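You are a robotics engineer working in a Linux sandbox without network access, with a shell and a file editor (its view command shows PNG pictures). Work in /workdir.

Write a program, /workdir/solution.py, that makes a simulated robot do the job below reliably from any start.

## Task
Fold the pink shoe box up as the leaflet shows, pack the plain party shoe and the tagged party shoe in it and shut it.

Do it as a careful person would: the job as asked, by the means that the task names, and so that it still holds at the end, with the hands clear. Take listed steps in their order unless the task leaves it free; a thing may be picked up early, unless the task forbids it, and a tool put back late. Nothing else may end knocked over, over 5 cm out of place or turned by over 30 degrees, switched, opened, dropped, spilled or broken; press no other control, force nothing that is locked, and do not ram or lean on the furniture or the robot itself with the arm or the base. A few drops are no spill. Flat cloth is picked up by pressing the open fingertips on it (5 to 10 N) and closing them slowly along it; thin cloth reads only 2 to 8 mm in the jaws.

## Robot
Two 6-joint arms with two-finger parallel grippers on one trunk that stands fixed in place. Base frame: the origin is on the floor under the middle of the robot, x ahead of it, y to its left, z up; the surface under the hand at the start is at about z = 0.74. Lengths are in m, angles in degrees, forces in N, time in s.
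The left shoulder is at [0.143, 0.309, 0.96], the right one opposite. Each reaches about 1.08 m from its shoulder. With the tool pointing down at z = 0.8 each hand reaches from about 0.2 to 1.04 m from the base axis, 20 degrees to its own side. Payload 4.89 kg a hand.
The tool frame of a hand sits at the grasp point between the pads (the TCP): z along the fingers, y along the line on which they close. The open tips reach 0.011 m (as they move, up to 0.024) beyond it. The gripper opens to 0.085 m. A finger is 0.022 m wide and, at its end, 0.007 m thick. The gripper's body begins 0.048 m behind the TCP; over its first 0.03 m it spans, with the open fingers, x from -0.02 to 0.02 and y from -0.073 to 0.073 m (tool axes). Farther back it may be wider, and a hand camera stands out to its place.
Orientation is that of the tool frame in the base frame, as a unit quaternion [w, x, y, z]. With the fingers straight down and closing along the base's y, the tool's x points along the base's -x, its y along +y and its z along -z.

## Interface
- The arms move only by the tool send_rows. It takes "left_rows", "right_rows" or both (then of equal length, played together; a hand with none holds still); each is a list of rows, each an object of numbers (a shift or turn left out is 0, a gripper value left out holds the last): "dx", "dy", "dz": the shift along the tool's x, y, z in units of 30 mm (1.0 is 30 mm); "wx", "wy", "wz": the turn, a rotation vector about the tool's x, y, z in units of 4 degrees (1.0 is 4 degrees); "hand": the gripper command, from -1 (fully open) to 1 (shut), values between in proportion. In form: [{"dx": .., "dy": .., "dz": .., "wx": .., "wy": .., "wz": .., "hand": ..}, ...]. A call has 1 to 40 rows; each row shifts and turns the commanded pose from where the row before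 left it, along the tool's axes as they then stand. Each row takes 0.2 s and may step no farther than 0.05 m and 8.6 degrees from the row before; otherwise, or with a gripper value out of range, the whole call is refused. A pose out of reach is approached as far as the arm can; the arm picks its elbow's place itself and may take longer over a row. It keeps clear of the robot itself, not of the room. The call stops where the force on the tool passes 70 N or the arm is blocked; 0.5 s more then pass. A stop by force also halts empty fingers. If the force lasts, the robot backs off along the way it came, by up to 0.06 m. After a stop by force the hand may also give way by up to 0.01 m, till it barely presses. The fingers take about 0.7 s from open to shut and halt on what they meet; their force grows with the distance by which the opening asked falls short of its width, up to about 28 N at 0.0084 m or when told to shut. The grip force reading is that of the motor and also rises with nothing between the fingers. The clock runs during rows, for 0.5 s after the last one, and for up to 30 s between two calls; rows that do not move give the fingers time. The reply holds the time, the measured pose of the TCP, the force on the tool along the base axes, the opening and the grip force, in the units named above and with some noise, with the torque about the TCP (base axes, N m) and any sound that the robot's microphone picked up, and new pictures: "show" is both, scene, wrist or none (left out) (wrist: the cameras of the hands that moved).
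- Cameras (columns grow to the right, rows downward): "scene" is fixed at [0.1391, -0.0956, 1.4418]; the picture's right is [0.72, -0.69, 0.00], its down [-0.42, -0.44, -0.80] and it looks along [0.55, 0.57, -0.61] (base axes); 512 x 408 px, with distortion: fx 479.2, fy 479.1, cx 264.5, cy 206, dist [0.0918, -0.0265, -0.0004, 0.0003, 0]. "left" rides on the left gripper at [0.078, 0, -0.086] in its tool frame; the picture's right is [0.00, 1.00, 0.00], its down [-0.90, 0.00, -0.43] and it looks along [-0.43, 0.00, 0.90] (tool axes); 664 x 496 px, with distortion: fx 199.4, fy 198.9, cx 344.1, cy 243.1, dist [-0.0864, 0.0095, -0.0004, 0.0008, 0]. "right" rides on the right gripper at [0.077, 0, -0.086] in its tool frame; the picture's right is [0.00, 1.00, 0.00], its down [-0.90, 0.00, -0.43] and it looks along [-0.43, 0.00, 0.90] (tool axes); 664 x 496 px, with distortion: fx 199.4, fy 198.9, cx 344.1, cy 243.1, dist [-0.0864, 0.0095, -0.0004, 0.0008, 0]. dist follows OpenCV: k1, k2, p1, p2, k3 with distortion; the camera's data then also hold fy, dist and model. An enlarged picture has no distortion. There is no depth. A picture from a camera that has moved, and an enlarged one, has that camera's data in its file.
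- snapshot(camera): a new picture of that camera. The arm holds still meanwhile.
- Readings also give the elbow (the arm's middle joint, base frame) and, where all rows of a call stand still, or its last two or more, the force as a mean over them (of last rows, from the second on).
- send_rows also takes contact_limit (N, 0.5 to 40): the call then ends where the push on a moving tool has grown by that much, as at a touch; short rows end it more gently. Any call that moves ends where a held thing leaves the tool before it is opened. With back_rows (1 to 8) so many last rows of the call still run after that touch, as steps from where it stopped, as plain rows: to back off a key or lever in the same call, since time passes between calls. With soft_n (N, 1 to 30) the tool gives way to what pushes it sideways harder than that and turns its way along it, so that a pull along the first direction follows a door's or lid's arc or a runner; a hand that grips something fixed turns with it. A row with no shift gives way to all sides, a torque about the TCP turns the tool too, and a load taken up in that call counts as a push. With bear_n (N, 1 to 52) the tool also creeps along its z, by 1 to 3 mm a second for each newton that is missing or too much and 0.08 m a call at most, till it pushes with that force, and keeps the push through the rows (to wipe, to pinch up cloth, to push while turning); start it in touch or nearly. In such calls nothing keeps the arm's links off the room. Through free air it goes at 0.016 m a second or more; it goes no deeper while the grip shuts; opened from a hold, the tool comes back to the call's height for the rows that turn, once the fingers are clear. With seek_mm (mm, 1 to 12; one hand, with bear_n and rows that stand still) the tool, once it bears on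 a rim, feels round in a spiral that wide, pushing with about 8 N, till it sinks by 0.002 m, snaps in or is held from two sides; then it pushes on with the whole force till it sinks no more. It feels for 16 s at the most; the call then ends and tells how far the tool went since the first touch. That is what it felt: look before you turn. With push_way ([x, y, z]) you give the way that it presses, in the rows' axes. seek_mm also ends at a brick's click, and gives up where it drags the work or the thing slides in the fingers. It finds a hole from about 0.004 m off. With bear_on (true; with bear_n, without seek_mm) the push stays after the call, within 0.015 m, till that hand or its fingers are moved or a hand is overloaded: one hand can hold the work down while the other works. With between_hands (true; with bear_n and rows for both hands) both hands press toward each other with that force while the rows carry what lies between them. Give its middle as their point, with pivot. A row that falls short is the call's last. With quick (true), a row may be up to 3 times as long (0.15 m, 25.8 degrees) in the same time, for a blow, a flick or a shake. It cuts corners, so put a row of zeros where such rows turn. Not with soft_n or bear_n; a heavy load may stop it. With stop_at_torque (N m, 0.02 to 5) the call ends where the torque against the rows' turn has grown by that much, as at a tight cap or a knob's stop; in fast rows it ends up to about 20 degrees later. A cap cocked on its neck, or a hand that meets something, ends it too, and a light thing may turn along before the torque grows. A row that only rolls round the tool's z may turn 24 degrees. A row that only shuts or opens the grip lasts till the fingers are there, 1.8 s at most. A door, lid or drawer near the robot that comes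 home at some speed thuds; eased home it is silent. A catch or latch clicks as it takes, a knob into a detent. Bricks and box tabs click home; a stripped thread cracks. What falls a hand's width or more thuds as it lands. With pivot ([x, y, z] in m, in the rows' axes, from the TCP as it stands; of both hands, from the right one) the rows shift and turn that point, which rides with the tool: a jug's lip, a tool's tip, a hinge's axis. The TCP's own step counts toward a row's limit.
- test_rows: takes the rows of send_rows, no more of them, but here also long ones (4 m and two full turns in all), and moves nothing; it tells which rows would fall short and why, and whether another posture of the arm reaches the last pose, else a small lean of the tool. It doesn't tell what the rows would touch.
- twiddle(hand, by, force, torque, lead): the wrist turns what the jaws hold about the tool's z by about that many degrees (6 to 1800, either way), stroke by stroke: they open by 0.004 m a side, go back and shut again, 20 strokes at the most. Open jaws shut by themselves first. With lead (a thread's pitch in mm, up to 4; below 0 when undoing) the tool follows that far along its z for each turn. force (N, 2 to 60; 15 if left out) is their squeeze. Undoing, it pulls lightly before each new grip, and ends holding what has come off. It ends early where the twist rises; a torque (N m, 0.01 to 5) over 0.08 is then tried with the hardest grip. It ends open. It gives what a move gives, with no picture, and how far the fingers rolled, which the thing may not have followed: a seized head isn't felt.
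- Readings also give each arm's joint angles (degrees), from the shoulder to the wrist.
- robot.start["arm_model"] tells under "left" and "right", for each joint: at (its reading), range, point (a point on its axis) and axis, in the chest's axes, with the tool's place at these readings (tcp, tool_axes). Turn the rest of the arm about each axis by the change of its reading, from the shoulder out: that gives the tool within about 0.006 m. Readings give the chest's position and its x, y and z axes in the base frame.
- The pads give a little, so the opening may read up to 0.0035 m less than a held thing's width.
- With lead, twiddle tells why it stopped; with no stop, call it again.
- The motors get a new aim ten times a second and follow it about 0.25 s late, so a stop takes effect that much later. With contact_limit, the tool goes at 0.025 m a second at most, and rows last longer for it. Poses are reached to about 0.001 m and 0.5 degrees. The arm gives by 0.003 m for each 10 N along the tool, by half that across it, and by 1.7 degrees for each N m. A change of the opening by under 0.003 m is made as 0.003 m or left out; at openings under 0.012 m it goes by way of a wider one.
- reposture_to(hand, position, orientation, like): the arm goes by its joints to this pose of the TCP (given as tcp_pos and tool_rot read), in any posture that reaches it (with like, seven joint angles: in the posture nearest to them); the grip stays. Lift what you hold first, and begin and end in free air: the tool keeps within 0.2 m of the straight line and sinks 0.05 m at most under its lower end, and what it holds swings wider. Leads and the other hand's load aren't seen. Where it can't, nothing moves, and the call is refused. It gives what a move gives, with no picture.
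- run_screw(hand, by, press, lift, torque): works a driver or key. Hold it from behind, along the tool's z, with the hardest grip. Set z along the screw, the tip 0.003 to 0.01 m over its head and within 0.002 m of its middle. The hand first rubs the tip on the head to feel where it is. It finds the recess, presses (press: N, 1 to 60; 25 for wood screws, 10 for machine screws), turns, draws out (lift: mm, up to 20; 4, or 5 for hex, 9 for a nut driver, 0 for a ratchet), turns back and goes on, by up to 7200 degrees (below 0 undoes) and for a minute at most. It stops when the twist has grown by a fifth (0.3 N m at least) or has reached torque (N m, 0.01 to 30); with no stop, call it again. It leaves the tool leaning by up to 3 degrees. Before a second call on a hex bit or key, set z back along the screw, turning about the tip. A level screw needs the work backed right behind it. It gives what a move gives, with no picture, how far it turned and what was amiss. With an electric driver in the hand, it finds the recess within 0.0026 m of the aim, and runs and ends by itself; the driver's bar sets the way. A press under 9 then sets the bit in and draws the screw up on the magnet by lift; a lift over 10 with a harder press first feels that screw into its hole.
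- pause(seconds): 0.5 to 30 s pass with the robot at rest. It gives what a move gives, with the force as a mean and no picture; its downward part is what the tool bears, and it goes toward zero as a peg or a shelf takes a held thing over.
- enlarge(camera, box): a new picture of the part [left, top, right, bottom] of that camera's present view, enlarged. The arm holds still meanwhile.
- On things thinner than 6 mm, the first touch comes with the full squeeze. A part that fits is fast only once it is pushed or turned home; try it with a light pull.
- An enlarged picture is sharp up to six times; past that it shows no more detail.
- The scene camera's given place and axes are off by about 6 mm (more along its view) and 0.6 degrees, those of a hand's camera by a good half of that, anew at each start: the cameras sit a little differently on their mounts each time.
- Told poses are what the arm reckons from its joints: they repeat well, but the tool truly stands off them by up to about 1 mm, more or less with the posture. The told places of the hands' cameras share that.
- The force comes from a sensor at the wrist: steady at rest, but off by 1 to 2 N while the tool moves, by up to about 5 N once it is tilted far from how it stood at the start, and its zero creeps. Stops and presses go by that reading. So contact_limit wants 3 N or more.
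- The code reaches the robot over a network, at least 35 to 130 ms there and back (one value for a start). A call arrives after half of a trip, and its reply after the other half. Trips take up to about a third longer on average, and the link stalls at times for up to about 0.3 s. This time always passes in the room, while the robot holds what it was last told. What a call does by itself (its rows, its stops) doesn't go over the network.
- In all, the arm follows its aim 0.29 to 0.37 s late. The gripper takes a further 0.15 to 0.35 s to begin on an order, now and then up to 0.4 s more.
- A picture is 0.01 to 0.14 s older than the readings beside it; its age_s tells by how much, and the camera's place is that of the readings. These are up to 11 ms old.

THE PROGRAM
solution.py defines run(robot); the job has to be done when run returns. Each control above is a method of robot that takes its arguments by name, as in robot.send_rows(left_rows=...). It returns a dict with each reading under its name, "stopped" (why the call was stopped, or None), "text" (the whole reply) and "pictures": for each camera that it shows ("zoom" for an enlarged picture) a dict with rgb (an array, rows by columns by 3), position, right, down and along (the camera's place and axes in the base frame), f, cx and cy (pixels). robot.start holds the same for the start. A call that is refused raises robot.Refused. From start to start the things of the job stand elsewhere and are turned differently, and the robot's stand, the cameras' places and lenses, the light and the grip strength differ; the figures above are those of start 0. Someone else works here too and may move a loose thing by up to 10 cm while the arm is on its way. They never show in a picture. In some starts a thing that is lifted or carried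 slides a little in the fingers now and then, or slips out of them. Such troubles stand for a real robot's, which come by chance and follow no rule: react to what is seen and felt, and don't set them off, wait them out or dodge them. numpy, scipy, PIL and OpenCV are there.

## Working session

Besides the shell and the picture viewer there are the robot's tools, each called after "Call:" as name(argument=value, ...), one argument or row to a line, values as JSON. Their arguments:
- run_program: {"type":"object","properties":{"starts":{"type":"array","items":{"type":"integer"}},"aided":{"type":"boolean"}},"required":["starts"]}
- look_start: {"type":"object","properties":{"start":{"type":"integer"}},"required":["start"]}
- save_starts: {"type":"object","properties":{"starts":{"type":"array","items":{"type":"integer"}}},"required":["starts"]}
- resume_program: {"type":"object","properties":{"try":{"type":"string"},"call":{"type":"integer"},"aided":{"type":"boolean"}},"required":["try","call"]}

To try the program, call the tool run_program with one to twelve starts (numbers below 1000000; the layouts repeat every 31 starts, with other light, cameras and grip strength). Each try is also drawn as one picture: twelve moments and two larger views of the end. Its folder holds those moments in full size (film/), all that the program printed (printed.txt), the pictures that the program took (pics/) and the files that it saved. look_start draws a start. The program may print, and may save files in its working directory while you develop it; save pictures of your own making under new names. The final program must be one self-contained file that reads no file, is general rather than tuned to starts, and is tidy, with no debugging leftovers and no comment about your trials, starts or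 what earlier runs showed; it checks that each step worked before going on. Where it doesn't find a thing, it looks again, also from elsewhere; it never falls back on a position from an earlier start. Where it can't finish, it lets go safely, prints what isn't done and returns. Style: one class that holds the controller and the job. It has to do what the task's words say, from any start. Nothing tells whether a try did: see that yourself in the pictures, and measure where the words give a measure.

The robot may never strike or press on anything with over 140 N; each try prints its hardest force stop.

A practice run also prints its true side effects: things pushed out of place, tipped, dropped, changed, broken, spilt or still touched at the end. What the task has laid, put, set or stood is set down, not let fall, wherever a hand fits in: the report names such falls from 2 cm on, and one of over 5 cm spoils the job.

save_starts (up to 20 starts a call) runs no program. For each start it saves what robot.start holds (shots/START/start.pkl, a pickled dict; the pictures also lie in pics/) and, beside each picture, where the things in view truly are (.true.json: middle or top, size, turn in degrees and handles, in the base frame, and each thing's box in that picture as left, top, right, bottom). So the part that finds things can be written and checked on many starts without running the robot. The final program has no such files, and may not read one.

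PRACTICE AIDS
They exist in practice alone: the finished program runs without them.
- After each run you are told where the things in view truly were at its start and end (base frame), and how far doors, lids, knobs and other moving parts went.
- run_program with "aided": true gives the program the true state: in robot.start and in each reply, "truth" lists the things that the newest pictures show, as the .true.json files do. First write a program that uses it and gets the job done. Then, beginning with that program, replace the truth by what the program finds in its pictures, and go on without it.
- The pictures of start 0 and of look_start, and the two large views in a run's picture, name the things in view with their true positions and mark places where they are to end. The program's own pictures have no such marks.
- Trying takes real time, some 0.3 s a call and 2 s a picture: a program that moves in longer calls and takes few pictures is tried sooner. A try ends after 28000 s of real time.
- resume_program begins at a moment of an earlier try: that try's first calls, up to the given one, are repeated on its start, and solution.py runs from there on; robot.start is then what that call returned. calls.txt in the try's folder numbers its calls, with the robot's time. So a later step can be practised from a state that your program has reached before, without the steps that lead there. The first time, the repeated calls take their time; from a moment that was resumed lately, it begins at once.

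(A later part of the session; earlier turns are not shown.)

```bash
cd /workdir; cat dev/steps.py
```

```text
#CLASS
class Steps(Vision):
    # Handling the card

    def approach(self, hover):
        """Take hands to their hover poses; begin anew where the box has been moved meanwhile."""
        for _ in range(3):
            paths = hover()
            self.move(paths, wait=2)
            state = self.locate([self.snap(h) for h in HANDS if h not in self.busy])
            if state and np.abs(place_of(state) - place_of(self.state)).max() < 7:
                return
            self.park(*(side for side, h in HAND.items() if h in paths))
            self.look()
        self.move(hover())

    def hold(self, h, spot, axes, above):
        """Come from above a spot of the card, press on it, and check that the box lies where it was seen."""
        self.approach(lambda: {h: self.pose(spot + above, axes)})
        self.press(h, spot, axes, 40)
        if len(self.busy) < 2:
            self.look()
        if np.linalg.norm(self.tip(h) - spot) > 20:
            raise Halted('the box has been moved')

    def attempt(self, step, *arguments):
        try:
            step(*arguments)
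        except Halted:
            self.retreat()

    def achieve(self, step, done, failure):
        """Do a step, and again while its check fails."""
        for _ in range(3):
            self.attempt(step)
            if done():
                return
        raise RuntimeError(failure)

    def expect(self, angles):
        self.state.update(angles)
        self.loose.update(angles)

    def stands(self, name, least):
        self.look(name)
        return self.state[name] >= least

    def against(self, point, normal, axes):
        """The pose in which the shut fingertips touch the card, from the normal's side, at a point of its middle."""
        stand = 1.3 + 11 * abs(normal @ axes[:, 0]) + 5.5 * abs(normal @ axes[:, 1])
        return self.pose(point + stand * normal, axes)

    def push_arc(self, hinge, out, up, radius, angles, axes):
        """Poses that push a flap, which lies along out and folds toward up, through the angles."""
        return [self.against(hinge + radius * (cos(a) * out + sin(a) * up), sin(a) * out - cos(a) * up, axes)
                for a in angles]

    def hook_arc(self, hinge, out, length, depth, angles, axes):
        """Poses that fold a flap up with a finger that leans outward and reaches so far under its free edge."""
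        slope = np.degrees(np.arctan2(-axes[2, 2], -axes[:, 2] @ out)) + 7
        poses = []
        for a in angles:
            b = max(a, slope)
            edge = hinge + length * (cos(a) * out + sin(a) * Z)
            under = min(depth, (edge[2] - 8) / sin(b))
            poses.append(self.against(edge - under * (cos(b) * out + sin(b) * Z), sin(b) * out - cos(b) * Z, axes))
        return poses

    def lift_edge(self, h, hinge, out, length, axes, newtons, angle):
        """Lift the free edge of a flat flap by the friction of an upright finger that is pushed against it."""
        def at(r, z):
            return self.pose(hinge + (r + 11) * out + z * Z, axes)
        for newtons in (newtons, newtons + 3, newtons + 5):
            self.move({h: [at(length + 9, 40), at(length + 9, 7)]}, step=25, wait=2)
            rest = self.force(h)
            self.move({h: at(length + 9, -4)}, step=2, strict=False, contact_limit=3)
            low = self.tip(h)[2] - 0.5 if self.now['stopped'] else 1 + 6 * abs(axes[2, 1])
            reach = length - newtons / 5
            if low > 9:
                raise Halted('something lies beside a flap')
            self.move({h: at(length + 9, low)})
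            for _ in range(4):
                self.move({h: at(reach, low)}, step=2, wait=2)
                push = (self.force(h) - rest) @ out
                if push > newtons - 1.5:
                    break
                reach -= min(4, (newtons - push) / 3)
            centre = (self.tip(h) - hinge) @ out - 11 - length
            rise = np.r_[1:4, 4:10:1.5, 10:angle + 1:2.5]
            self.move({h: [at(centre + (reach - centre) * cos(a), low + (reach - centre) * sin(a)) for a in rise]})
            self.dwell(3)
            load = self.force(h); self.ang('lifted')
            self.move({h: at(length + 14, 0.9 * length * sin(angle))}, step=10, wait=5)
            self.resync(h)
            print(f'lifted {push:.1f} {load - self.force(h)} centre {centre:.1f} low {low:.1f}')
            if np.linalg.norm(load - self.force(h)) > 0.8:
                return

    def on_front(self, lean=0.0):
        """The tip's place and the tool's axes for the left hand on the front wall; over shoes it takes only the rim."""
        tilt = turn(V, np.clip(self.state['front'], 75, 90) - 90 + lean)
        return vec(-69, 35, 1.3) + (32 if self.packed is None else 48) * tilt @ Z, tilt @ tool(0, 0, 90)

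    def pinch_front(self, lean=0.0):
        """Pinch the front wall with the left hand, and so lean it in by an angle."""
        for _ in range(3):
            (seen, _), (tip, axes), gap = self.on_front(), self.on_front(lean), 35 + lean
            self.approach(lambda: {'left': self.pose(seen - 90 * axes[:, 2], axes, gap)})
            self.move({'left': self.pose(seen, axes, gap)}, step=20)
            self.move({'left': self.pose(tip, axes)}, wait=3)
            if 1 < self.width('left') < 6:
                return tip, axes
            self.let_go(tip, axes)
            self.park(1)
            self.look()
        raise RuntimeError('the front wall cannot be gripped')

    def let_go(self, tip, axes, gap=26):
        self.move({'left': self.pose(tip, axes, gap)}, wait=3)
        self.move({'left': self.pose(tip - 70 * axes[:, 2], axes, gap)})

    def slide(self, goal):
        """Slide the box by its front wall; one that is loose and too near to the shoulder is first leaned in."""
        near = self.strain(1, self.pose(*self.on_front()))[1] > 10
        lean = 106 - min(self.state['front'], 90) if near and 'front' in self.loose else 0
        self.pinch_front(lean)
        paths = {h: [] for h in HANDS}
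        for *place, lean in np.linspace([*place_of(self.state), lean], [*goal, 0], 9):
            self.state.update(zip(PLACE, place))
            tip, axes = self.on_front(lean)
            paths['left'].append(self.pose(tip + Z, axes))
            paths['right'].append(self.lookout(-1))
        self.move(paths, step=16, wait=2, strict=False)
        self.let_go(tip, axes)
        self.park(1, -1)

    def room(self, box, zones, places):
        """How far the middle lines of shoes at the places keep from the zones (u, u, v, v) of a box's place."""
        zones, (x, y, _, heading, _) = np.reshape(zones, (-1, 2, 2)), np.reshape(places, (-1, 5)).T
        along = vec(-62, -20, 20, 58)[:, None]
        points = np.dstack([x + along * cos(heading), y + along * sin(heading)])
        local = ((points - box[:2]) @ turn(Z, box[2])[:2, :2])[:, :, None]
        beyond = np.maximum(zones[..., 0] - local, local - zones[..., 1])
        return (np.linalg.norm(np.maximum(beyond, 0), axis=-1) + np.minimum(beyond.max(-1), 0)).min(0)

    def arrange(self, goal, zones, extremes, left=400, right=220, depth=320):
        """Slide the box toward a goal, so that the zones are free of shoes and the extremes within reach.

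        Each extreme is a side, a place for that hand's fingertips and the tool's two leans. The box's middle keeps
        the distances given from the table's left and right edge, and no more than depth from its front edge.
        """
        table, views = self.table, self.look()
        extremes = [(side, tip, tool(*leans)) for side, tip, *leans in extremes]
        for side in self.shoes:
            self.spot_shoe(side, views, 1.45)

        def score(state):
            origin, axes = vec(state['x'], state['y'], TABLE), turn(Z, state['angle'])
            crowding = (38 - self.room(place_of(state), zones, [*self.shoes.values()])).max(0, initial=0)
            strain = np.ravel([self.strain(side, (origin + axes @ (tip - 24 * hand[:, 2]), axes @ hand, 0))
                               for side, tip, hand in extremes])
            u, v, _ = (origin - table['origin']) @ table['axes']
            overhang = np.maximum((table['front'] + 120 - u, u - table['front'] - depth,
                                   v + left - table['left'], table['right'] + right - v), 0)
            bearing = np.mean([np.degrees(np.arctan2(*(origin - p)[1::-1])) for p in self.shoulders.values()])
            away = np.abs(place_of(state) - goal - max(bearing, 0) * Z) / (35, 35, 6)
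            hazard = (crowding @ crowding + strain @ strain) / 50 + overhang @ overhang / 10
            return -away @ np.minimum(away, 4) - hazard
        for _ in range(6):
            starts = ({**self.state, 'angle': self.state['angle'] + a} for a in (0, -20, 20))
            best = max((climb(score, start, dict(x=24, y=24, angle=6), 4) for start in starts), key=score)
            way = np.linspace(place_of(self.state), place_of(best), 5)
            print('arrange', goal, way[0], round(score(self.state), 1), '->', way[-1], round(score(best), 1), self.room(way[-1], zones, [*self.shoes.values()]).min(1, initial=999), 0)
            rooms = {side: self.room(way[-1], zones, place).min(initial=99) for side, place in self.shoes.items()}
            if min(rooms.values(), default=99) < 26:
                self.set_aside(min(rooms, key=rooms.get), zones, way)
            elif score(best) - score(self.state) > 1.5:
                self.attempt(self.slide, way[-1])
            else:
                return
            self.look()

    # Folding the tray

    def front_ways(self, side, steep):
        """How the hand of a side best lifts the front wall's edge and hooks under it, and the other holds the base.

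        Close to its own shoulder, a hand has to lean steeply to its side.
        """
        lifts = [(85, 32)] if steep else [(-25, 0), (85, 20)]
        hooks = [(75, 65, 52)] if steep else [(30 + a, a, 35) for a in (0, 15, 30, 45, 55)]
        lift = self.easiest(side, *(((-152, side * v, 0), tool(0.5, side * lean)) for v, lean in lifts))
        hook = self.easiest(side, *(((-155, side * v, 30), turn(Z, -side * a) @ tool(-lean, 0, 180 + 90 * side))
                                    for v, a, lean in hooks))
        hold = self.easiest(-side, *(((50, 0.55 * lift[0][1] - side * v, 2.6), tool(0, -side * lean))
                                     for v, lean in ((26, 30), (71, 35), (126, 40))))
        return lift, hook, hold

    def raise_front(self):
        """Lift the front wall's edge, reach under it and bend it over until it stands by itself."""
        def cost(side, steep):
            ways = (edge, lifter), (start, hook), hold = self.front_ways(side, steep)
            work = [self.lookout(side), self.pose(edge + (0, 25 * side, 90), lifter), self.pose(edge - 10 * U, lifter),
                    self.pose(start - 5 * U, hook), self.pose(start - 22 * Z, hook), self.pose(start + 140 * U, hook)]
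            strain = sum(self.strain(arm, self.pose(*way)).sum() for arm, way in zip((side, side, -side), ways))
            return self.falls_short({HAND[side]: work, HAND[-side]: [self.pose(*hold)] * 6}), steep, strain - 10 * side
        side, steep = min(product(HAND, (False, True)), key=lambda choice: cost(*choice)); print('front', side, steep)
        h, ((edge, lifter), (start, hook), (spot, holder)) = HAND[side], self.front_ways(side, steep)
        hinge = vec(-69, start[1], 1.3)
        self.hold(HAND[-side], spot, holder, (0, -20 * side, 87))
        self.move({h: self.pose(edge + (0, 25 * side, 90), lifter)})
        if self.state['front'] < 15:
            self.lift_edge(h, edge + 83 * U, -U, 63, lifter, 18, 50)
        self.move({h: [self.pose(start, hook), self.pose(start + (10, 0, -22), hook)]})
        self.move({h: self.hook_arc(hinge, -U, 63, 15, range(10, 131, 10), hook)}, step=7)
        self.move({h: self.push_arc(hinge, -U, Z, 50, (140, 150, 160), hook)}, step=5)
        self.dwell(12); self.say('front bent'); self.ang()
        self.expect({'front': 88, 'left front ear': -27, 'right front ear': -27})
        self.move({h: [*self.push_arc(hinge, -U, Z, 50, (140, 120, 100, 80, 70), hook),
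                       self.pose(start + (50, 0, 70), hook)]}, step=12)
        self.shift(HAND[-side], vec(0, -40 * side, 100))
        self.park(1, -1)

    def raise_back(self):
        """Bring the right hand under the lid, and with it bend the back wall over until it stands by itself."""
        under = tool(4, -51, 120)

        def behind(angle, v=-58, radius=218, axes=under):
            return self.push_arc(vec(69, v, 1.3), U, Z, radius, [angle], axes)[0]
        if self.state['back'] < 35:
            tip, axes = self.pinch_front()
            self.move({'right': [self.pose((120, -130, 190), tool(0, -35, 150)), self.pose((285, -140, 150), under)]})
            pivot, tilts = vec(-67, 238, 0), [turn(U, -24 * k) @ turn(V, -5 * k) for k in np.linspace(0, 1, 5)]
            roll = [self.pose(pivot + tilt @ (tip - pivot), tilt @ axes) for tilt in tilts]
            self.move({'left': roll}, step=8, wait=1); self.heights()
            self.move({'right': [self.pose((285, -115, 80), under), self.pose((285, -57, 40), under)]}, step=20); self.heights()
            self.move({'left': roll[::-1]}, step=8); self.heights()
            self.let_go(tip, axes, 56)
            spot, holder = self.easiest(1, *(((-15, -20, 2.6), tool(-20, lean)) for lean in (0, 15, 28)))
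            self.move({'left': self.pose(spot + 97 * Z, holder)})
            self.press('left', spot, holder, 35)
            self.move({'right': [behind(a) for a in range(20, 106, 5)]}, step=20)
            self.dwell(4)
            self.move({'right': [behind(a) for a in range(100, 39, -10)]}, step=25)
            self.shift('left', 110 * Z)
        else:
            angle = min(self.state['back'] - 15, 45)
            self.move({'right': [self.pose((130, -260, 230), tool(0, -35, 150)), self.pose((270, -190, 170), under),
                                 behind(angle, -130), behind(angle)]})
        self.move({'left': self.pose((-10, 205, 100), tool(-25, 10, 135))})
        self.press('left', vec(-10, 205, 2.6), tool(-25, 10, 135), 35)
        sweep = [behind(a, 28 * k - 58, min(218, 52 + 7 * (138 - a)), tool(4 + 11 * k, 31 * k - 51, 120))
                 for a in range(48, 139, 10) for k in [np.interp(a, (88, 138), (0, 1))]]
        self.move({'right': sweep[:-2]}, step=20)
        self.move({'right': sweep[-2:]}, step=8)
        self.move({'right': [behind(a, -30, 52, tool(15, -20, 120)) for a in (145, 152, 160, 168)]}, step=4)
        self.dwell(12); self.say('back bent'); self.ang('back bent')
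        self.expect({'back': 92, 'lid': 0, 'left back ear': -35, 'right back ear': -35})
        back = [behind(a, -30, 52, tool(np.interp(a, (85, 140), (45, 15)), -30, 120)) for a in range(150, 79, -10)]
        self.move({'right': back + [self.pose((130, -190, 70), tool(30, -30, 120)),
                                    self.pose((90, -250, 190), tool(0, -30, 150))]}, step=20)
< truncated lines 262-467 >
...place)).max() > 15:
            raise Halted('a shoe is not where it was seen')
        return self.in_box(seen), lean, cant

    def lower(self, h, way, hand):
        """Lower the shoe by feel along a way; tells whether it came to the way's end."""
        path = [self.holding(place, hand) for place in way]
        self.move({h: path}, step=8, wait=1, retries=0, strict=False, contact_limit=6); self.say('down', [h])
        return self.measured(h)[0][2] < path[-1][0][2] + 10

    def put_in(self, side, u, height, hand):
        """Dip the shoe's toe into the box and bring it up to the far wall, then lower the heel.

        A shoe that sits too far forward in the fingers so pushes the box along under itself.
        """
        h, heading = HAND[side], -90 * side
        self.state = self.locate([self.snap(HAND[-side])]) or self.state
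        dip = [(u, side * v, z, heading, 18) for v, z in ((35, 90), (35, 56), (-17, 52))]
        self.move({h: self.holding(dip[0], hand)}, retries=0)
        if self.lower(h, dip[1:], hand):
            reached = self.in_base(dip)[-1]
            self.state = self.locate([self.snap(HAND[-side])]) or self.state
            v = self.in_box(reached)[1]
            self.lower(h, [(u, v + side * dv, z, heading, 0) for dv, z in ((5, 35), (15, 2.6 + height))], hand)

    def fetch(self, side, place, lean, cant):
        """Grip a shoe by its waist and lift it; tells whether it is so far off that only its heel is held."""
        h, gap, hand = HAND[side], 56 if place[2] > 1 else 80, tool(-lean, -cant)
        remote = self.strain(side, self.holding(place, hand))[0] > 20
        spot = place - 42 * remote * vec(cos(place[3]), sin(place[3]), 0, 0, 0)
        self.move({h: self.holding(spot, hand, gap, 45)}, wait=3 * (gap < 80))
        self.move({h: self.holding(spot, hand, gap)}, step=8, contact_limit=10)
        self.move({h: self.holding(spot, hand)}, wait=4); self.say('fetched', [h])
        if not 30 < self.width(h) < 54 or (place[2] < 1 and abs(self.slip(h, place)) > 25):
            raise Halted('a shoe is not gripped by its waist')
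        self.move({h: self.holding(spot + (0, 0, 88 if at_box(spot) else 12, 0, 0), hand)}, retries=0)
        return remote

    def leave_shoe(self, h):
        self.grip(h, max(54, self.width(h) + 9), 3)
        self.shift(h, 42 * Z, step=15)
        self.shift(h, 46 * Z - 10 * U, step=15)

    def put_down(self, h, way, hand):
        """Carry a shoe along a way and set it on the table at the way's end."""
        self.move({h: [self.holding(place, hand) for place in way]}, step=20, retries=0)
        self.lower(h, [(*way[-1][:2], -2, *way[-1][3:])], hand)

    def stow(self, side, place, u, height):
        """Carry a shoe round the lid's wing, across the side wall and down into the box.

        A shoe that can be reached only by its heel, or that stays on top of the box, is set down beside it.
        """
        place, lean, cant = self.hover_over(side, place)
        h, hand, heading = HAND[side], tool(-lean), -90 * side
        way = [(40, side * 255, 12, 0, 0), (-25, side * 235, 40, 0, 0), (-35, side * 190, 88, heading / 3, 0),
               (-30, side * 100, 88, heading, 0), (min(u, -12), side * 35, 88, heading, 0)]
        if self.fetch(side, place, lean, cant):
            self.put_down(h, way[:1], hand)
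        else:
            self.carry(h, [self.holding(step, hand) for step in way[4 * at_box(place):]])
            self.put_in(side, u, height, hand)
            if self.tip(h)[2] > 72:
                self.shift(h, 55 * Z, retries=0)
                self.put_down(h, np.array(way[3::-1]) + np.outer((40, 40, 40, 20), (0, 0, 1, 0, 0)), hand)
        self.leave_shoe(h)

    def set_aside(self, side, zones, way):
        """Move a shoe to a spot along the table's side edge that the zones do not touch on the box's way."""
        def cost(place):
            room = min(self.room(box, zones, place).min() for box in way)
            return self.strain(side, self.holding(self.in_box(place), tool(-30))).sum() + 2 * max(60 - room, 0)
        h, table = HAND[side], self.table
        v = table['left'] - 130 if side > 0 else table['right'] + 65
        spot = self.in_box(min((vec(*table['origin'] + table['axes'] @ (u, v, 0), table['angle'], 0)
                                for u in np.arange(table['front'] + 250, table['back'] - 110, 15)), key=cost))
        print('aside', self.shoes[side], self.in_base([spot])[0], cost(self.in_base([spot])[0]))
        try:
            place, lean, cant = self.hover_over(side, self.in_box(self.shoes[side]))
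            lean = max(lean, self.stance(side, spot)[0])
            self.fetch(side, place, lean, cant)
            self.put_down(h, [spot + (0, 0, 12, 0, 0)], tool(-lean, -cant))
            self.leave_shoe(h)
        except Halted:
            self.release(h)
        self.spot_shoe(side, [self.snap(h)], 1.2)
        self.park(side)

    def carry(self, h, path):
        self.move({h: path}, step=20, wait=2, retries=0)

    def release(self, h):
        """Open a hand and lift it; a shoe that it still holds is first set down by feel."""
        if self.width(h) > self.gap[h] + 25:
            self.shift(h, -self.tip(h)[2] * Z, step=8, contact_limit=6)
        self.grip(h, max(56, self.gap[h]))
        self.shift(h, 100 * Z)

    def pack(self, side, u, height):
        place = None
        for _ in range(8):
            try:
                self.stow(side, self.seek_shoe(side) if place is None else place, u, height)
            except Halted:
                self.release(HAND[side])
            self.park(side)
            place = self.shoe_in_box(self.look()); self.shoe_truth()
            if self.seated(place, u - 12):
                self.shoes.pop(side, None)
                return
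            if place is not None:
                place = self.stray_shoe()
        raise RuntimeError('a shoe is not in the box')

    def at_back(self):
        """Whether the first shoe stands at the back wall; from then on it is left out of the search for shoes."""
        place = self.shoe_in_box(self.look())
        self.packed = place if self.seated(place, 24) else None
        return self.packed is not None

    def push_back(self):
        """Open the fingers between the front wall and the first shoe, which so slides to the back wall."""
        axes = tool(7, 0, 90)
        self.approach(lambda: {'left': self.pose((-44, 0, 125), tool(0, 0, 90))})
        self.move({'left': [self.pose((-44, 0, 60), axes), self.pose((-48, 0, 21), axes)]}, step=15, contact_limit=10)
        self.move({'left': [self.pose((gap / 2 - 48, 0, 21 - gap / 15), axes, gap) for gap in range(6, 64, 7)]}, wait=3); self.say('spread')
        self.move({'left': self.pose((-20, 0, 19), axes, 40)}, wait=2)
        self.move({'left': self.pose((-30, 0, 125), tool(0, 0, 90), 40)})
        self.park(1)

    # Shutting the lid

    def fold_tuck(self):
        """Pinch the tuck flap and twist it toward the box."""
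        def at(angle, gap=0.0, reach=27, down=0.0, aside=0.0):
            tilt = turn(V, -angle)
            return self.pose(vec(72, aside, 198.8 - down) + reach * tilt @ Z, tilt @ tool(0, 0, 90), gap)
        self.approach(lambda: {'left': self.pose((-10, 170, 250), tool(-10, 5, 120), 60)})
        self.move({'left': [at(8, 60, aside=135), at(8, 60)]})
        self.move({'left': at(8)}, wait=3)
        self.move({'left': [at(a, down=1.5) for a in range(16, 89, 9)]}, spin=5, strict=False)
        self.dwell(12); self.say('tuck')
        self.expect({'tuck': 47})
        self.move({'left': [at(a, down=0.5) for a in range(79, 54, -8)]}, spin=5)
        self.move({'left': at(55, 40)}, wait=3)
        self.move({'left': at(55, 40, 85)})
        self.park(1)

    def wing_grip(self, side, wing, lid=0.0, gap=0.0, back=0.0):
        """The pose of a hand that pinches a wing of the lid."""
        twist, shut = turn(Z, side * wing), turn(V, -lid)
        axes = twist @ tool(0, side * 25, 180 - 90 * side)
        tip = vec(0, side * 97, 72) + twist @ (side * 38 * V) - back * axes[:, 2]
        return self.pose(LID_HINGE + shut @ tip - np.interp(lid, (0, 15), (0.5, 2)) * Z, shut @ axes, gap)

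    def enter_wings(self):
        """Pinch both wings, twist them in and lower the lid by them until they are between the side walls."""
        def both(*poses):
            return {h: [self.wing_grip(side, *pose) for pose in poses] for side, h in HAND.items()}
        self.approach(lambda: {h: self.pose((0, side * 190, 220), tool(0, side * 15, 180 - 60 * side), 50)
                               for side, h in HAND.items()})
        wing, lid = np.mean([self.state[h + ' wing'] for h in HANDS]), self.state['lid']
        self.move(both((wing, lid, 50, 70), (wing, lid, 50)), step=18)
        self.move(both((wing, lid)), wait=3)
        self.expect({'left wing': 50, 'right wing': 50})
        if not all(1 < self.width(h) < 6 for h in HANDS):
            raise Halted('a wing is not gripped')
        self.move(both(*((wing, a) for a in np.linspace(lid, 0, 6)), *((a,) for a in np.linspace(wing, 95, 6))), spin=5); self.say('wings'); self.ang()
        self.move(both(*((np.interp(a, (30, 45), (95, 90)), a) for a in range(0, 46, 5))), spin=3); self.say('lid'); self.ang()

    def leave_wing(self, side):
        self.move({HAND[side]: self.wing_grip(side, 90, 45, 18)}, wait=3)
        self.move({HAND[side]: self.wing_grip(side, 90, 45, 18, 75)}, step=15)

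    def claw(self, lid, tuck, gap, lift=0.0):
        """The pose of the left hand with one fingertip on the tuck flap and the other over the lid."""
        along = turn(V, -lid - tuck) @ Z
        finger = LID_HINGE + turn(V, -lid) @ vec(0, 20, 134.5) + 27 * along + 3.3 * np.cross(V, along) + lift * Z
        return self.pose(finger + (gap / 2 + 2) * turn(V, -31) @ U, tool(-31, 0, 90), gap)

    def lid_push(self, lid, gap, lift=0.0):
        """The pose of the left hand with its far fingertip on the lid."""
        finger = LID_HINGE + turn(V, -lid) @ vec(1.3, 20, 108) + lift * Z
        return self.pose(finger - gap / 2 * turn(V, -31) @ U, tool(-31, 0, 90), gap)

    def enter_tuck(self):
        """Take the lid over from the wings, back the box with the right hand and steer the flap into it."""
        stop = tool(8, -10, 330)
        self.leave_wing(1)
        self.move({'left': self.pose((-150, 120, 190), tool(-50, 8, 150))}, wait=2)
        self.state.update({'lid': 45, 'left wing': 88, 'right wing': 88})
        self.loose, self.busy = set(), {'right'}
        self.look()
        self.move({'left': [self.pose((-100, 50, 210), tool(-31, 0, 90), 50), self.claw(45, 47, 50, 20)]})
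        self.move({'left': self.claw(45, 47, 50)}, step=8, wait=1); self.say('touch')
        self.leave_wing(-1); self.ang('right free')
        self.move({'right': [self.pose((-90, -200, 140), tool(-33, -18, 200)),
                             self.pose((20, -200, 150), tool(0, -8, 270)),
                             *(self.pose(tip, stop) for tip in ((115, -170, 110), (105, -10, 60), (97, -10, 38)))]})
        self.move({'right': self.pose((80, -10, 38), stop)}, step=5); self.say('stop'); self.ang()
        tip_in = ((48, 58, 50), (52, 70, 50), (55, 82, 50))
        curl = ((57, 95, 46), (58, 108, 38), (60, 121, 30))
        sink = ((65, 120, 31), (70, 116, 34))
        for phase in (tip_in, curl, sink):
            self.move({'left': [self.claw(*angles) for angles in phase]}, step=5, wait=1); self.say('tuck'); self.ang()
        self.move({'left': [self.lid_push(70 + k / 2, 34 + 4 * k) for k in range(1, 6)]}, wait=2); self.say('open'); self.ang()
        self.move({'right': [self.pose((105, -10, 50), stop), self.pose((105, -60, 190), tool(0, -10, 300))]})
        self.park(-1)

    def close_lid(self):
        if self.state['lid'] < 45:
            self.enter_wings()
            self.enter_tuck()
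        elif self.state['tuck'] > 75:
            self.approach(lambda: {'left': self.lid_push(60, 54, 30)})
        else:
            raise RuntimeError('the tuck flap is outside the box')
        self.move({'left': [self.lid_push(lid, 54) for lid in (74, 78, 82, 86, 89, 92)]}, step=5); self.say('shut'); self.ang()
        self.dwell(10)
        self.move({'left': self.lid_push(92, 54, 80)}, step=8)

    def is_shut(self):
        """Look across the lid from both sides: it has to lie flat, its flap inside."""
        self.move({h: self.viewpoint(side, (-50, side * 160, 165), tool(-43, side * 20, 180 - 25 * side))
                   for side, h in HAND.items()}, wait=2, strict=False)
        flaps = {'lid': 90, 'tuck': 90, 'left wing': 88, 'right wing': 88}
        self.expect(flaps)
        views = self.look(*flaps)
        self.park(1, -1); print('excess', [self.excess({**self.state, **flaps}, view) for view in views])
        return min(self.excess({**self.state, **flaps}, view) for view in views) < 12

    # The job

    def walls(self):
        self.achieve(self.raise_front, lambda: self.stands('front', 65), 'the front wall does not stand')
        self.arrange((630, 10, -45), [FLAPS, EARS_OUT, LID, TUCK],
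                     [(-1, (285, -140, 150), 4, -51), (-1, (285, -57, 40), 4, -51), (-1, (87, -30, 51), 45, -30),
                      (1, (-15, -20, 100), -20, 28), (1, (-69, 35, 32), 0, 0)], depth=180)
        self.achieve(self.raise_back, lambda: self.stands('back', 80), 'the back wall does not stand')

    def right_side(self):
        self.build_side(-1)

    def left_side(self):
        self.build_side(1)

    def shoes_in(self):
        self.make_room()
        self.pack(1, -5, 0)
        self.achieve(self.push_back, self.at_back, 'the first shoe is not at the back')
        self.pack(-1, -29, 8)

    def shut(self):
        self.arrange((575, -10, -22), [],
                     [(1, (-160, 120, 190), -50, 8), (1, (-88, 97, 112), -70, 0), (1, (35, 0, 198), -91, 0),
                      (-1, (-105, -150, 130), -45, -10), (-1, (95, -10, 60), 8, -10)], left=430, right=155)
        self.achieve(self.fold_tuck, lambda: self.stands('tuck', 30), 'the tuck flap is not folded')
        self.achieve(self.close_lid, self.is_shut, 'the lid is not shut')

    def work(self):
        stages = [(self.calibrate, 'finding the blank'), (self.walls, 'the front and back walls'),
                  (self.right_side, 'the right wall'), (self.left_side, 'the left wall'),
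                  (self.shoes_in, 'packing the shoes'), (self.shut, 'shutting the lid')]
        try:
            while stages:
                stages[0][0]()
                del stages[0]
            print('The box is folded, packed and shut.')
        except (RuntimeError, ValueError, self.robot.Refused) as error:
            print(f'Stopped: {error}. Not done: {", ".join(name for _, name in stages)}.')
            with suppress(RuntimeError, self.robot.Refused):
                self.retreat()
```

```bash
cd /workdir; sed -n 260,470p dev/steps.py
```

```text
        self.move({'right': back + [self.pose((130, -190, 70), tool(30, -30, 120)),
                                    self.pose((90, -250, 190), tool(0, -30, 150))]}, step=20)
        self.shift('left', 110 * Z)
        self.park(1, -1)

    def face(self, side):
        """Slide the box to where a side wall can be folded."""
        if side < 0:
            self.arrange((640, 0, -46), [FLAPS, EARS_OUT, (-45, 40, -330, -230)],
                         [(-1, (15, -265, 50), -16, -34), (-1, (-20, -105, 110), -37, 0),
                          (-1, (127, -179, 76), 4, -27), (-1, (-118, -190, 120), -12, -15), (1, (-4, 40, 3), 0, 15)])
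        else:
            self.arrange((590, -20, -22), [(-70, 70, -112, 241), (-132, 135, 0, 185), (-45, 40, 230, 330)],
                         [(1, (15, 265, 50), -16, 34), (1, (127, 179, 76), 4, 27), (-1, (-4, -40, 36), 0, -15)],
                         left=455)

    def hold_base(self, side):
        """See to it that a hand holds the box down, at a place where the other can fold its wall."""
        if not self.busy:
            self.face(-side)
        if HAND[side] not in self.busy:
            self.hold(HAND[side], vec(-4, side * 40, 2.6), tool(0, side * 15, 180 - 90 * side), (-36, side * 50, 117))

    def leave_base(self, side):
        self.shift(HAND[side], 25 * Z)
        self.shift(HAND[side], vec(-35, side * 40, 95))
        self.park(side)

    def ear_path(self, side, end, angles):
        hinge, poses = vec(end * 69, side * 105, 24), []
        for a in angles:
            if end > 0:
                axes = tool(np.interp(a, (-30, 60), (4, -23)), side * np.interp(a, (40, 110), (27, 15)),
                            180 - side * np.interp(a, (40, 100), (90, 0)))
                radius = np.interp(a, (40, 90), (60, 46))
            else:
                axes = tool(np.interp(a, (70, 130), (-12, 5)), side * 15)
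                radius = np.interp(a, (0, 70), (54, 46))
            poses += self.push_arc(hinge, side * V, -end * U, radius, [a], axes)
        return poses

    def fold_ear(self, side, end, name):
        """Bend an ear so far in that it springs back to the line of the side wall."""
        self.hold_base(-side)
        h, out, up, ahead = HAND[side], side * self.axes @ V, 75 * Z, self.axes @ U
        path = self.ear_path(side, end, range(-50 - 10 * (end > 0), 161, 10))
        p, axes, _ = path[0]
        self.move({h: [(p + 1.6 * up + 65 * out - 50 * (end + 1) * ahead, axes, 0), (p + 0.7 * up + 55 * out, axes, 0),
                       (p + 25 * out, axes, 0), path[0]]})
        self.move({h: path}, step=12)
        self.dwell(10); self.say('ear')
        self.expect({name: 88})
        back = self.ear_path(side, end, range(150, 89, -10))
        p, axes, _ = back[-1]
        self.move({h: back + [(p + 28 * out, axes, 0), (p + 45 * out + up - 20 * ahead, axes, 0)]}, step=15)
        self.park(side)

    def roll_path(self, side):
        """Poses in which one finger stands a side wall up and rolls it over while the other comes to lie behind it."""
        out, poses = side * V, []

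        def way(angle):
            return cos(angle) * out + sin(angle) * Z

        def add(point, facing, lean, slant, gap=0, behind=None):
            axes, across, normal = turn(U, -side * lean) @ tool(-slant), way(-lean), way(facing - 90)
            finger = point + slant * U + normal * (1.3 + 11 * abs(normal @ axes[:, 0]) + 2.5 * abs(normal @ across))
            if behind:
                gap = (109.6 + behind - finger @ out) / cos(lean) - 3.5
            poses.append(self.pose(finger + (3.5 + gap / 2) * across, axes, gap))
        for outer, top, inner, radius, *hand in (
                (0, 0, 40, 27, 35, 15), (6, 5, 48, 26, 35, 15), (18, 8, 52, 26, 35, 15), (32, 8, 54, 26, 33, 20),
                (46, 8, 54, 27, 30, 26, 10), (60, 8, 54, 28, 27, 32, 25), (75, 8, 54, 29, 24, 37, 40),
                (90, 10, 55, 31, 20, 37, 55), (90, 30, 55, 33, 20, 37, 50), (90, 48, 56, 35, 18, 37, 0, 12),
                (90, 65, 57, 37, 13, 37, 0, 9), (90, 78, 60, 39, 7, 37, 0, 6), (90, 86, 68, 40, 2, 37, 0, 4),
                (90, 88, 79, 40, 0, 37, 0, 2)):
            facing = outer + top + inner
            crease = 108.3 * out + 1.3 * Z + 63.2 * way(outer) + 6.7 * way(outer + top)
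            add(crease + radius * way(facing), facing, *hand)
        return poses

    def fold_side(self, side):
        """Stand a side wall up, roll it over the ears and press it down until its tabs click."""
        h, lifter, astride = HAND[side], tool(camera=270), tool(-37)
        self.hold_base(-side)
        self.move({h: self.pose((-4, side * 250, 110), lifter)})
        self.lift_edge(h, vec(-4, side * 177, 0), side * V, 61.2, lifter, 15, 68); self.ang('rest')
        path = self.roll_path(side)
        axes = self.axes.T @ path[0][1]
        self.move({h: [self.pose((15, side * 265, 50), axes), self.pose((15, side * 245, 14), axes), path[0]]}, step=15)
        self.move({h: path[1:8]}, step=10)
        self.move({h: path[8:]}, step=5); self.ang('rolled')
        self.move({h: self.pose((37, side * 105, 26), astride, 14)}, wait=2)
        self.leave_base(-side)
        self.busy.add(h)
        self.clicks = 0
        self.expect({f'{h} {part}': 90 for part in ('outer', 'top', 'inner')})
        for gap, newtons in ((7.5, 40), (4.5, 50), (7.5, 52), (1, 52)):
            self.grip(h, gap)
            self.bear(h, newtons, 4); self.say(f'pressed {self.clicks}', [h]); self.ang()
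            if self.clicks:
                break
        else:
            self.hold_base(-side)
        self.move({h: self.pose(self.tip(h) + 3 * Z, astride, 26)}, wait=3)
        self.move({h: self.pose((-20, side * 105, 110), astride, 26)})
        self.park(side)

    def locked(self, h):
        """Whether a side wall stands rolled over; from then on it holds the ears and the other walls square."""
        parts = [f'{h} {part}' for part in ('outer', 'top', 'inner')]
        self.state.update(dict.fromkeys(parts, 90))
        if self.stands(parts[0], 80):
            fixed = ['front', 'back', f'{h} front ear', f'{h} back ear', *parts]
            self.state.update(dict.fromkeys(fixed, 90))
            self.loose -= set(fixed)
            return True
        self.expect(dict.fromkeys(parts, self.state[parts[0]]))
        self.look(*parts)
        return False

    def build_side(self, side):
        h = HAND[side]
        for end, name in ((1, h + ' back ear'), (-1, h + ' front ear')):
            self.achieve(lambda: self.fold_ear(side, end, name), lambda: self.stands(name, 50),
                         f'the {name} does not stay in')
        self.achieve(lambda: self.fold_side(side), lambda: self.locked(h), f'the {h} wall is not locked')
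        if self.busy:
            self.leave_base(-side)

    # Packing the shoes

    def holding(self, place, hand, gap=0.0, back=0.0):
        """The pose of a hand, with the axes given in the shoe's own, that holds by its waist a shoe at a place."""
        place = vec(*place)
        shoe = turn(Z, place[3]) @ turn(V, place[4])
        axes = shoe @ hand
        return self.pose(place[:3] + shoe @ vec(-8, 0, 18) - back * axes[:, 2], axes, 46)[:2] + (gap,)

    def stance(self, side, place):
        """The least lean toward the heel, and cant, with which an arm reaches a shoe and then the box."""
        def cost(lean, cant):
            poses = (self.holding(place, tool(-lean, -cant)),
                     self.holding(place + (0, 0, 50, 0, 0), tool(-lean, -cant), back=60),
                     self.holding((-20, -17 * side, 52, -90 * side, 18), tool(-lean)))
            return abs(lean - place[4]) + 2 * cant + np.max([self.strain(side, pose) for pose in poses], 0).sum()
        return min(product(range(15, 50, 5), range(0, 25, 5)), key=lambda angles: cost(*angles))

    def shoe_in_box(self, views):
        """The place of a shoe, other than the one packed before, that is in the box or on a side wall, or None."""
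        level, leaning = product((-16, 0, 16), [2.6], [0]), product((-60, -45, -30, 30, 45, 60), [35], (-25, 25))
        places = [(u, v, z, heading, pitch) for v, z, pitch in (*level, *leaning)
                  for u, heading in product(range(-40, 41, 8), (-105, -90, -75, 75, 90, 105))]
        place = self.find_shoe(views, self.in_base(places), 0.8)
        return None if place is None else self.in_box(place)

    def seated(self, place, least):
        """Whether a shoe stands lengthwise on the floor of the box, at least so far toward its back."""
        if place is None or place[0] < least:
            return False
        return (np.abs(np.abs(place[1:]) - (0, 2.6, 90, 0)) < (22, 3, 20, 9)).all()

    def make_room(self):
        self.arrange((620, 0, -42), [(-80, 230, -170, 170)],
                     [(-1, (-29, -8, 100), 0, -15), (1, (-25, 235, 58), -40, 0)])

    def stray_shoe(self):
        """The place of a shoe that lies in, on or against the box, as seen from four sides, or None."""
        views = self.look()
        for side, h in HAND.items():
            self.move({h: self.viewpoint(side, (-45, side * 50, 215), tool(-20))}, wait=2, strict=False)
            views.append(self.snap(h))
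            self.park(side)
        places = [(u, v, z, heading, pitch)
                  for u, v, heading in product(range(-90, 51, 14), range(-168, 169, 14), range(0, 360, 20))
                  for z, pitch in ((2, 0), (35, -25), (35, 25), (48, -38), (48, 38), (66, 0))]
        place = self.find_shoe(views, self.in_base(places), 0.9)
        return None if place is None else self.in_box(place)

    def seek_shoe(self, side):
        """Look for a shoe on its side of the table, from several places if need be; draw the box away if it is near."""
        h, views = HAND[side], []
        for u, v, lean in ((130, 270, 25), (-20, 260, 10), (200, 230, 10)):
            self.move({h: self.viewpoint(side, (u, side * v, 275), tool(-lean))}, wait=2, strict=False)
            views.append(self.snap(h))
            found = self.spot_shoe(side, views, 1.2)
            if found is not None:
                if (np.abs(self.in_box(found)[:2]) > (260, 195)).any():
                    return self.in_box(found)
                break
        self.park(side)
        stray = self.stray_shoe()
        if stray is not None and (found is None or stray[2] > 12):
            return stray
        if found is None:
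            raise RuntimeError('a shoe cannot be found')
        self.make_room()
        return self.in_box(self.shoes[side])

    def hover_over(self, side, place):
        """Hover over a shoe and check that it is still there; returns its place and the stance."""
        lean, cant = self.stance(side, place); print('stance', lean, cant)
        way = [self.holding(place + (0, 0, 50, 0, 0), tool(-lean, -cant), 80, back) for back in (130, 60)]
        self.move({HAND[side]: way}, wait=2, strict=False)
        if place[2] > 1:
            return place, lean, cant
        seen = self.find_shoe([self.snap(HAND[side])], self.in_base([place]), 1.1)
        if seen is None or np.abs(wrap(self.in_box(seen) - place)).max() > 15:
            raise Halted('a shoe is not where it was seen')
        return self.in_box(seen), lean, cant
```

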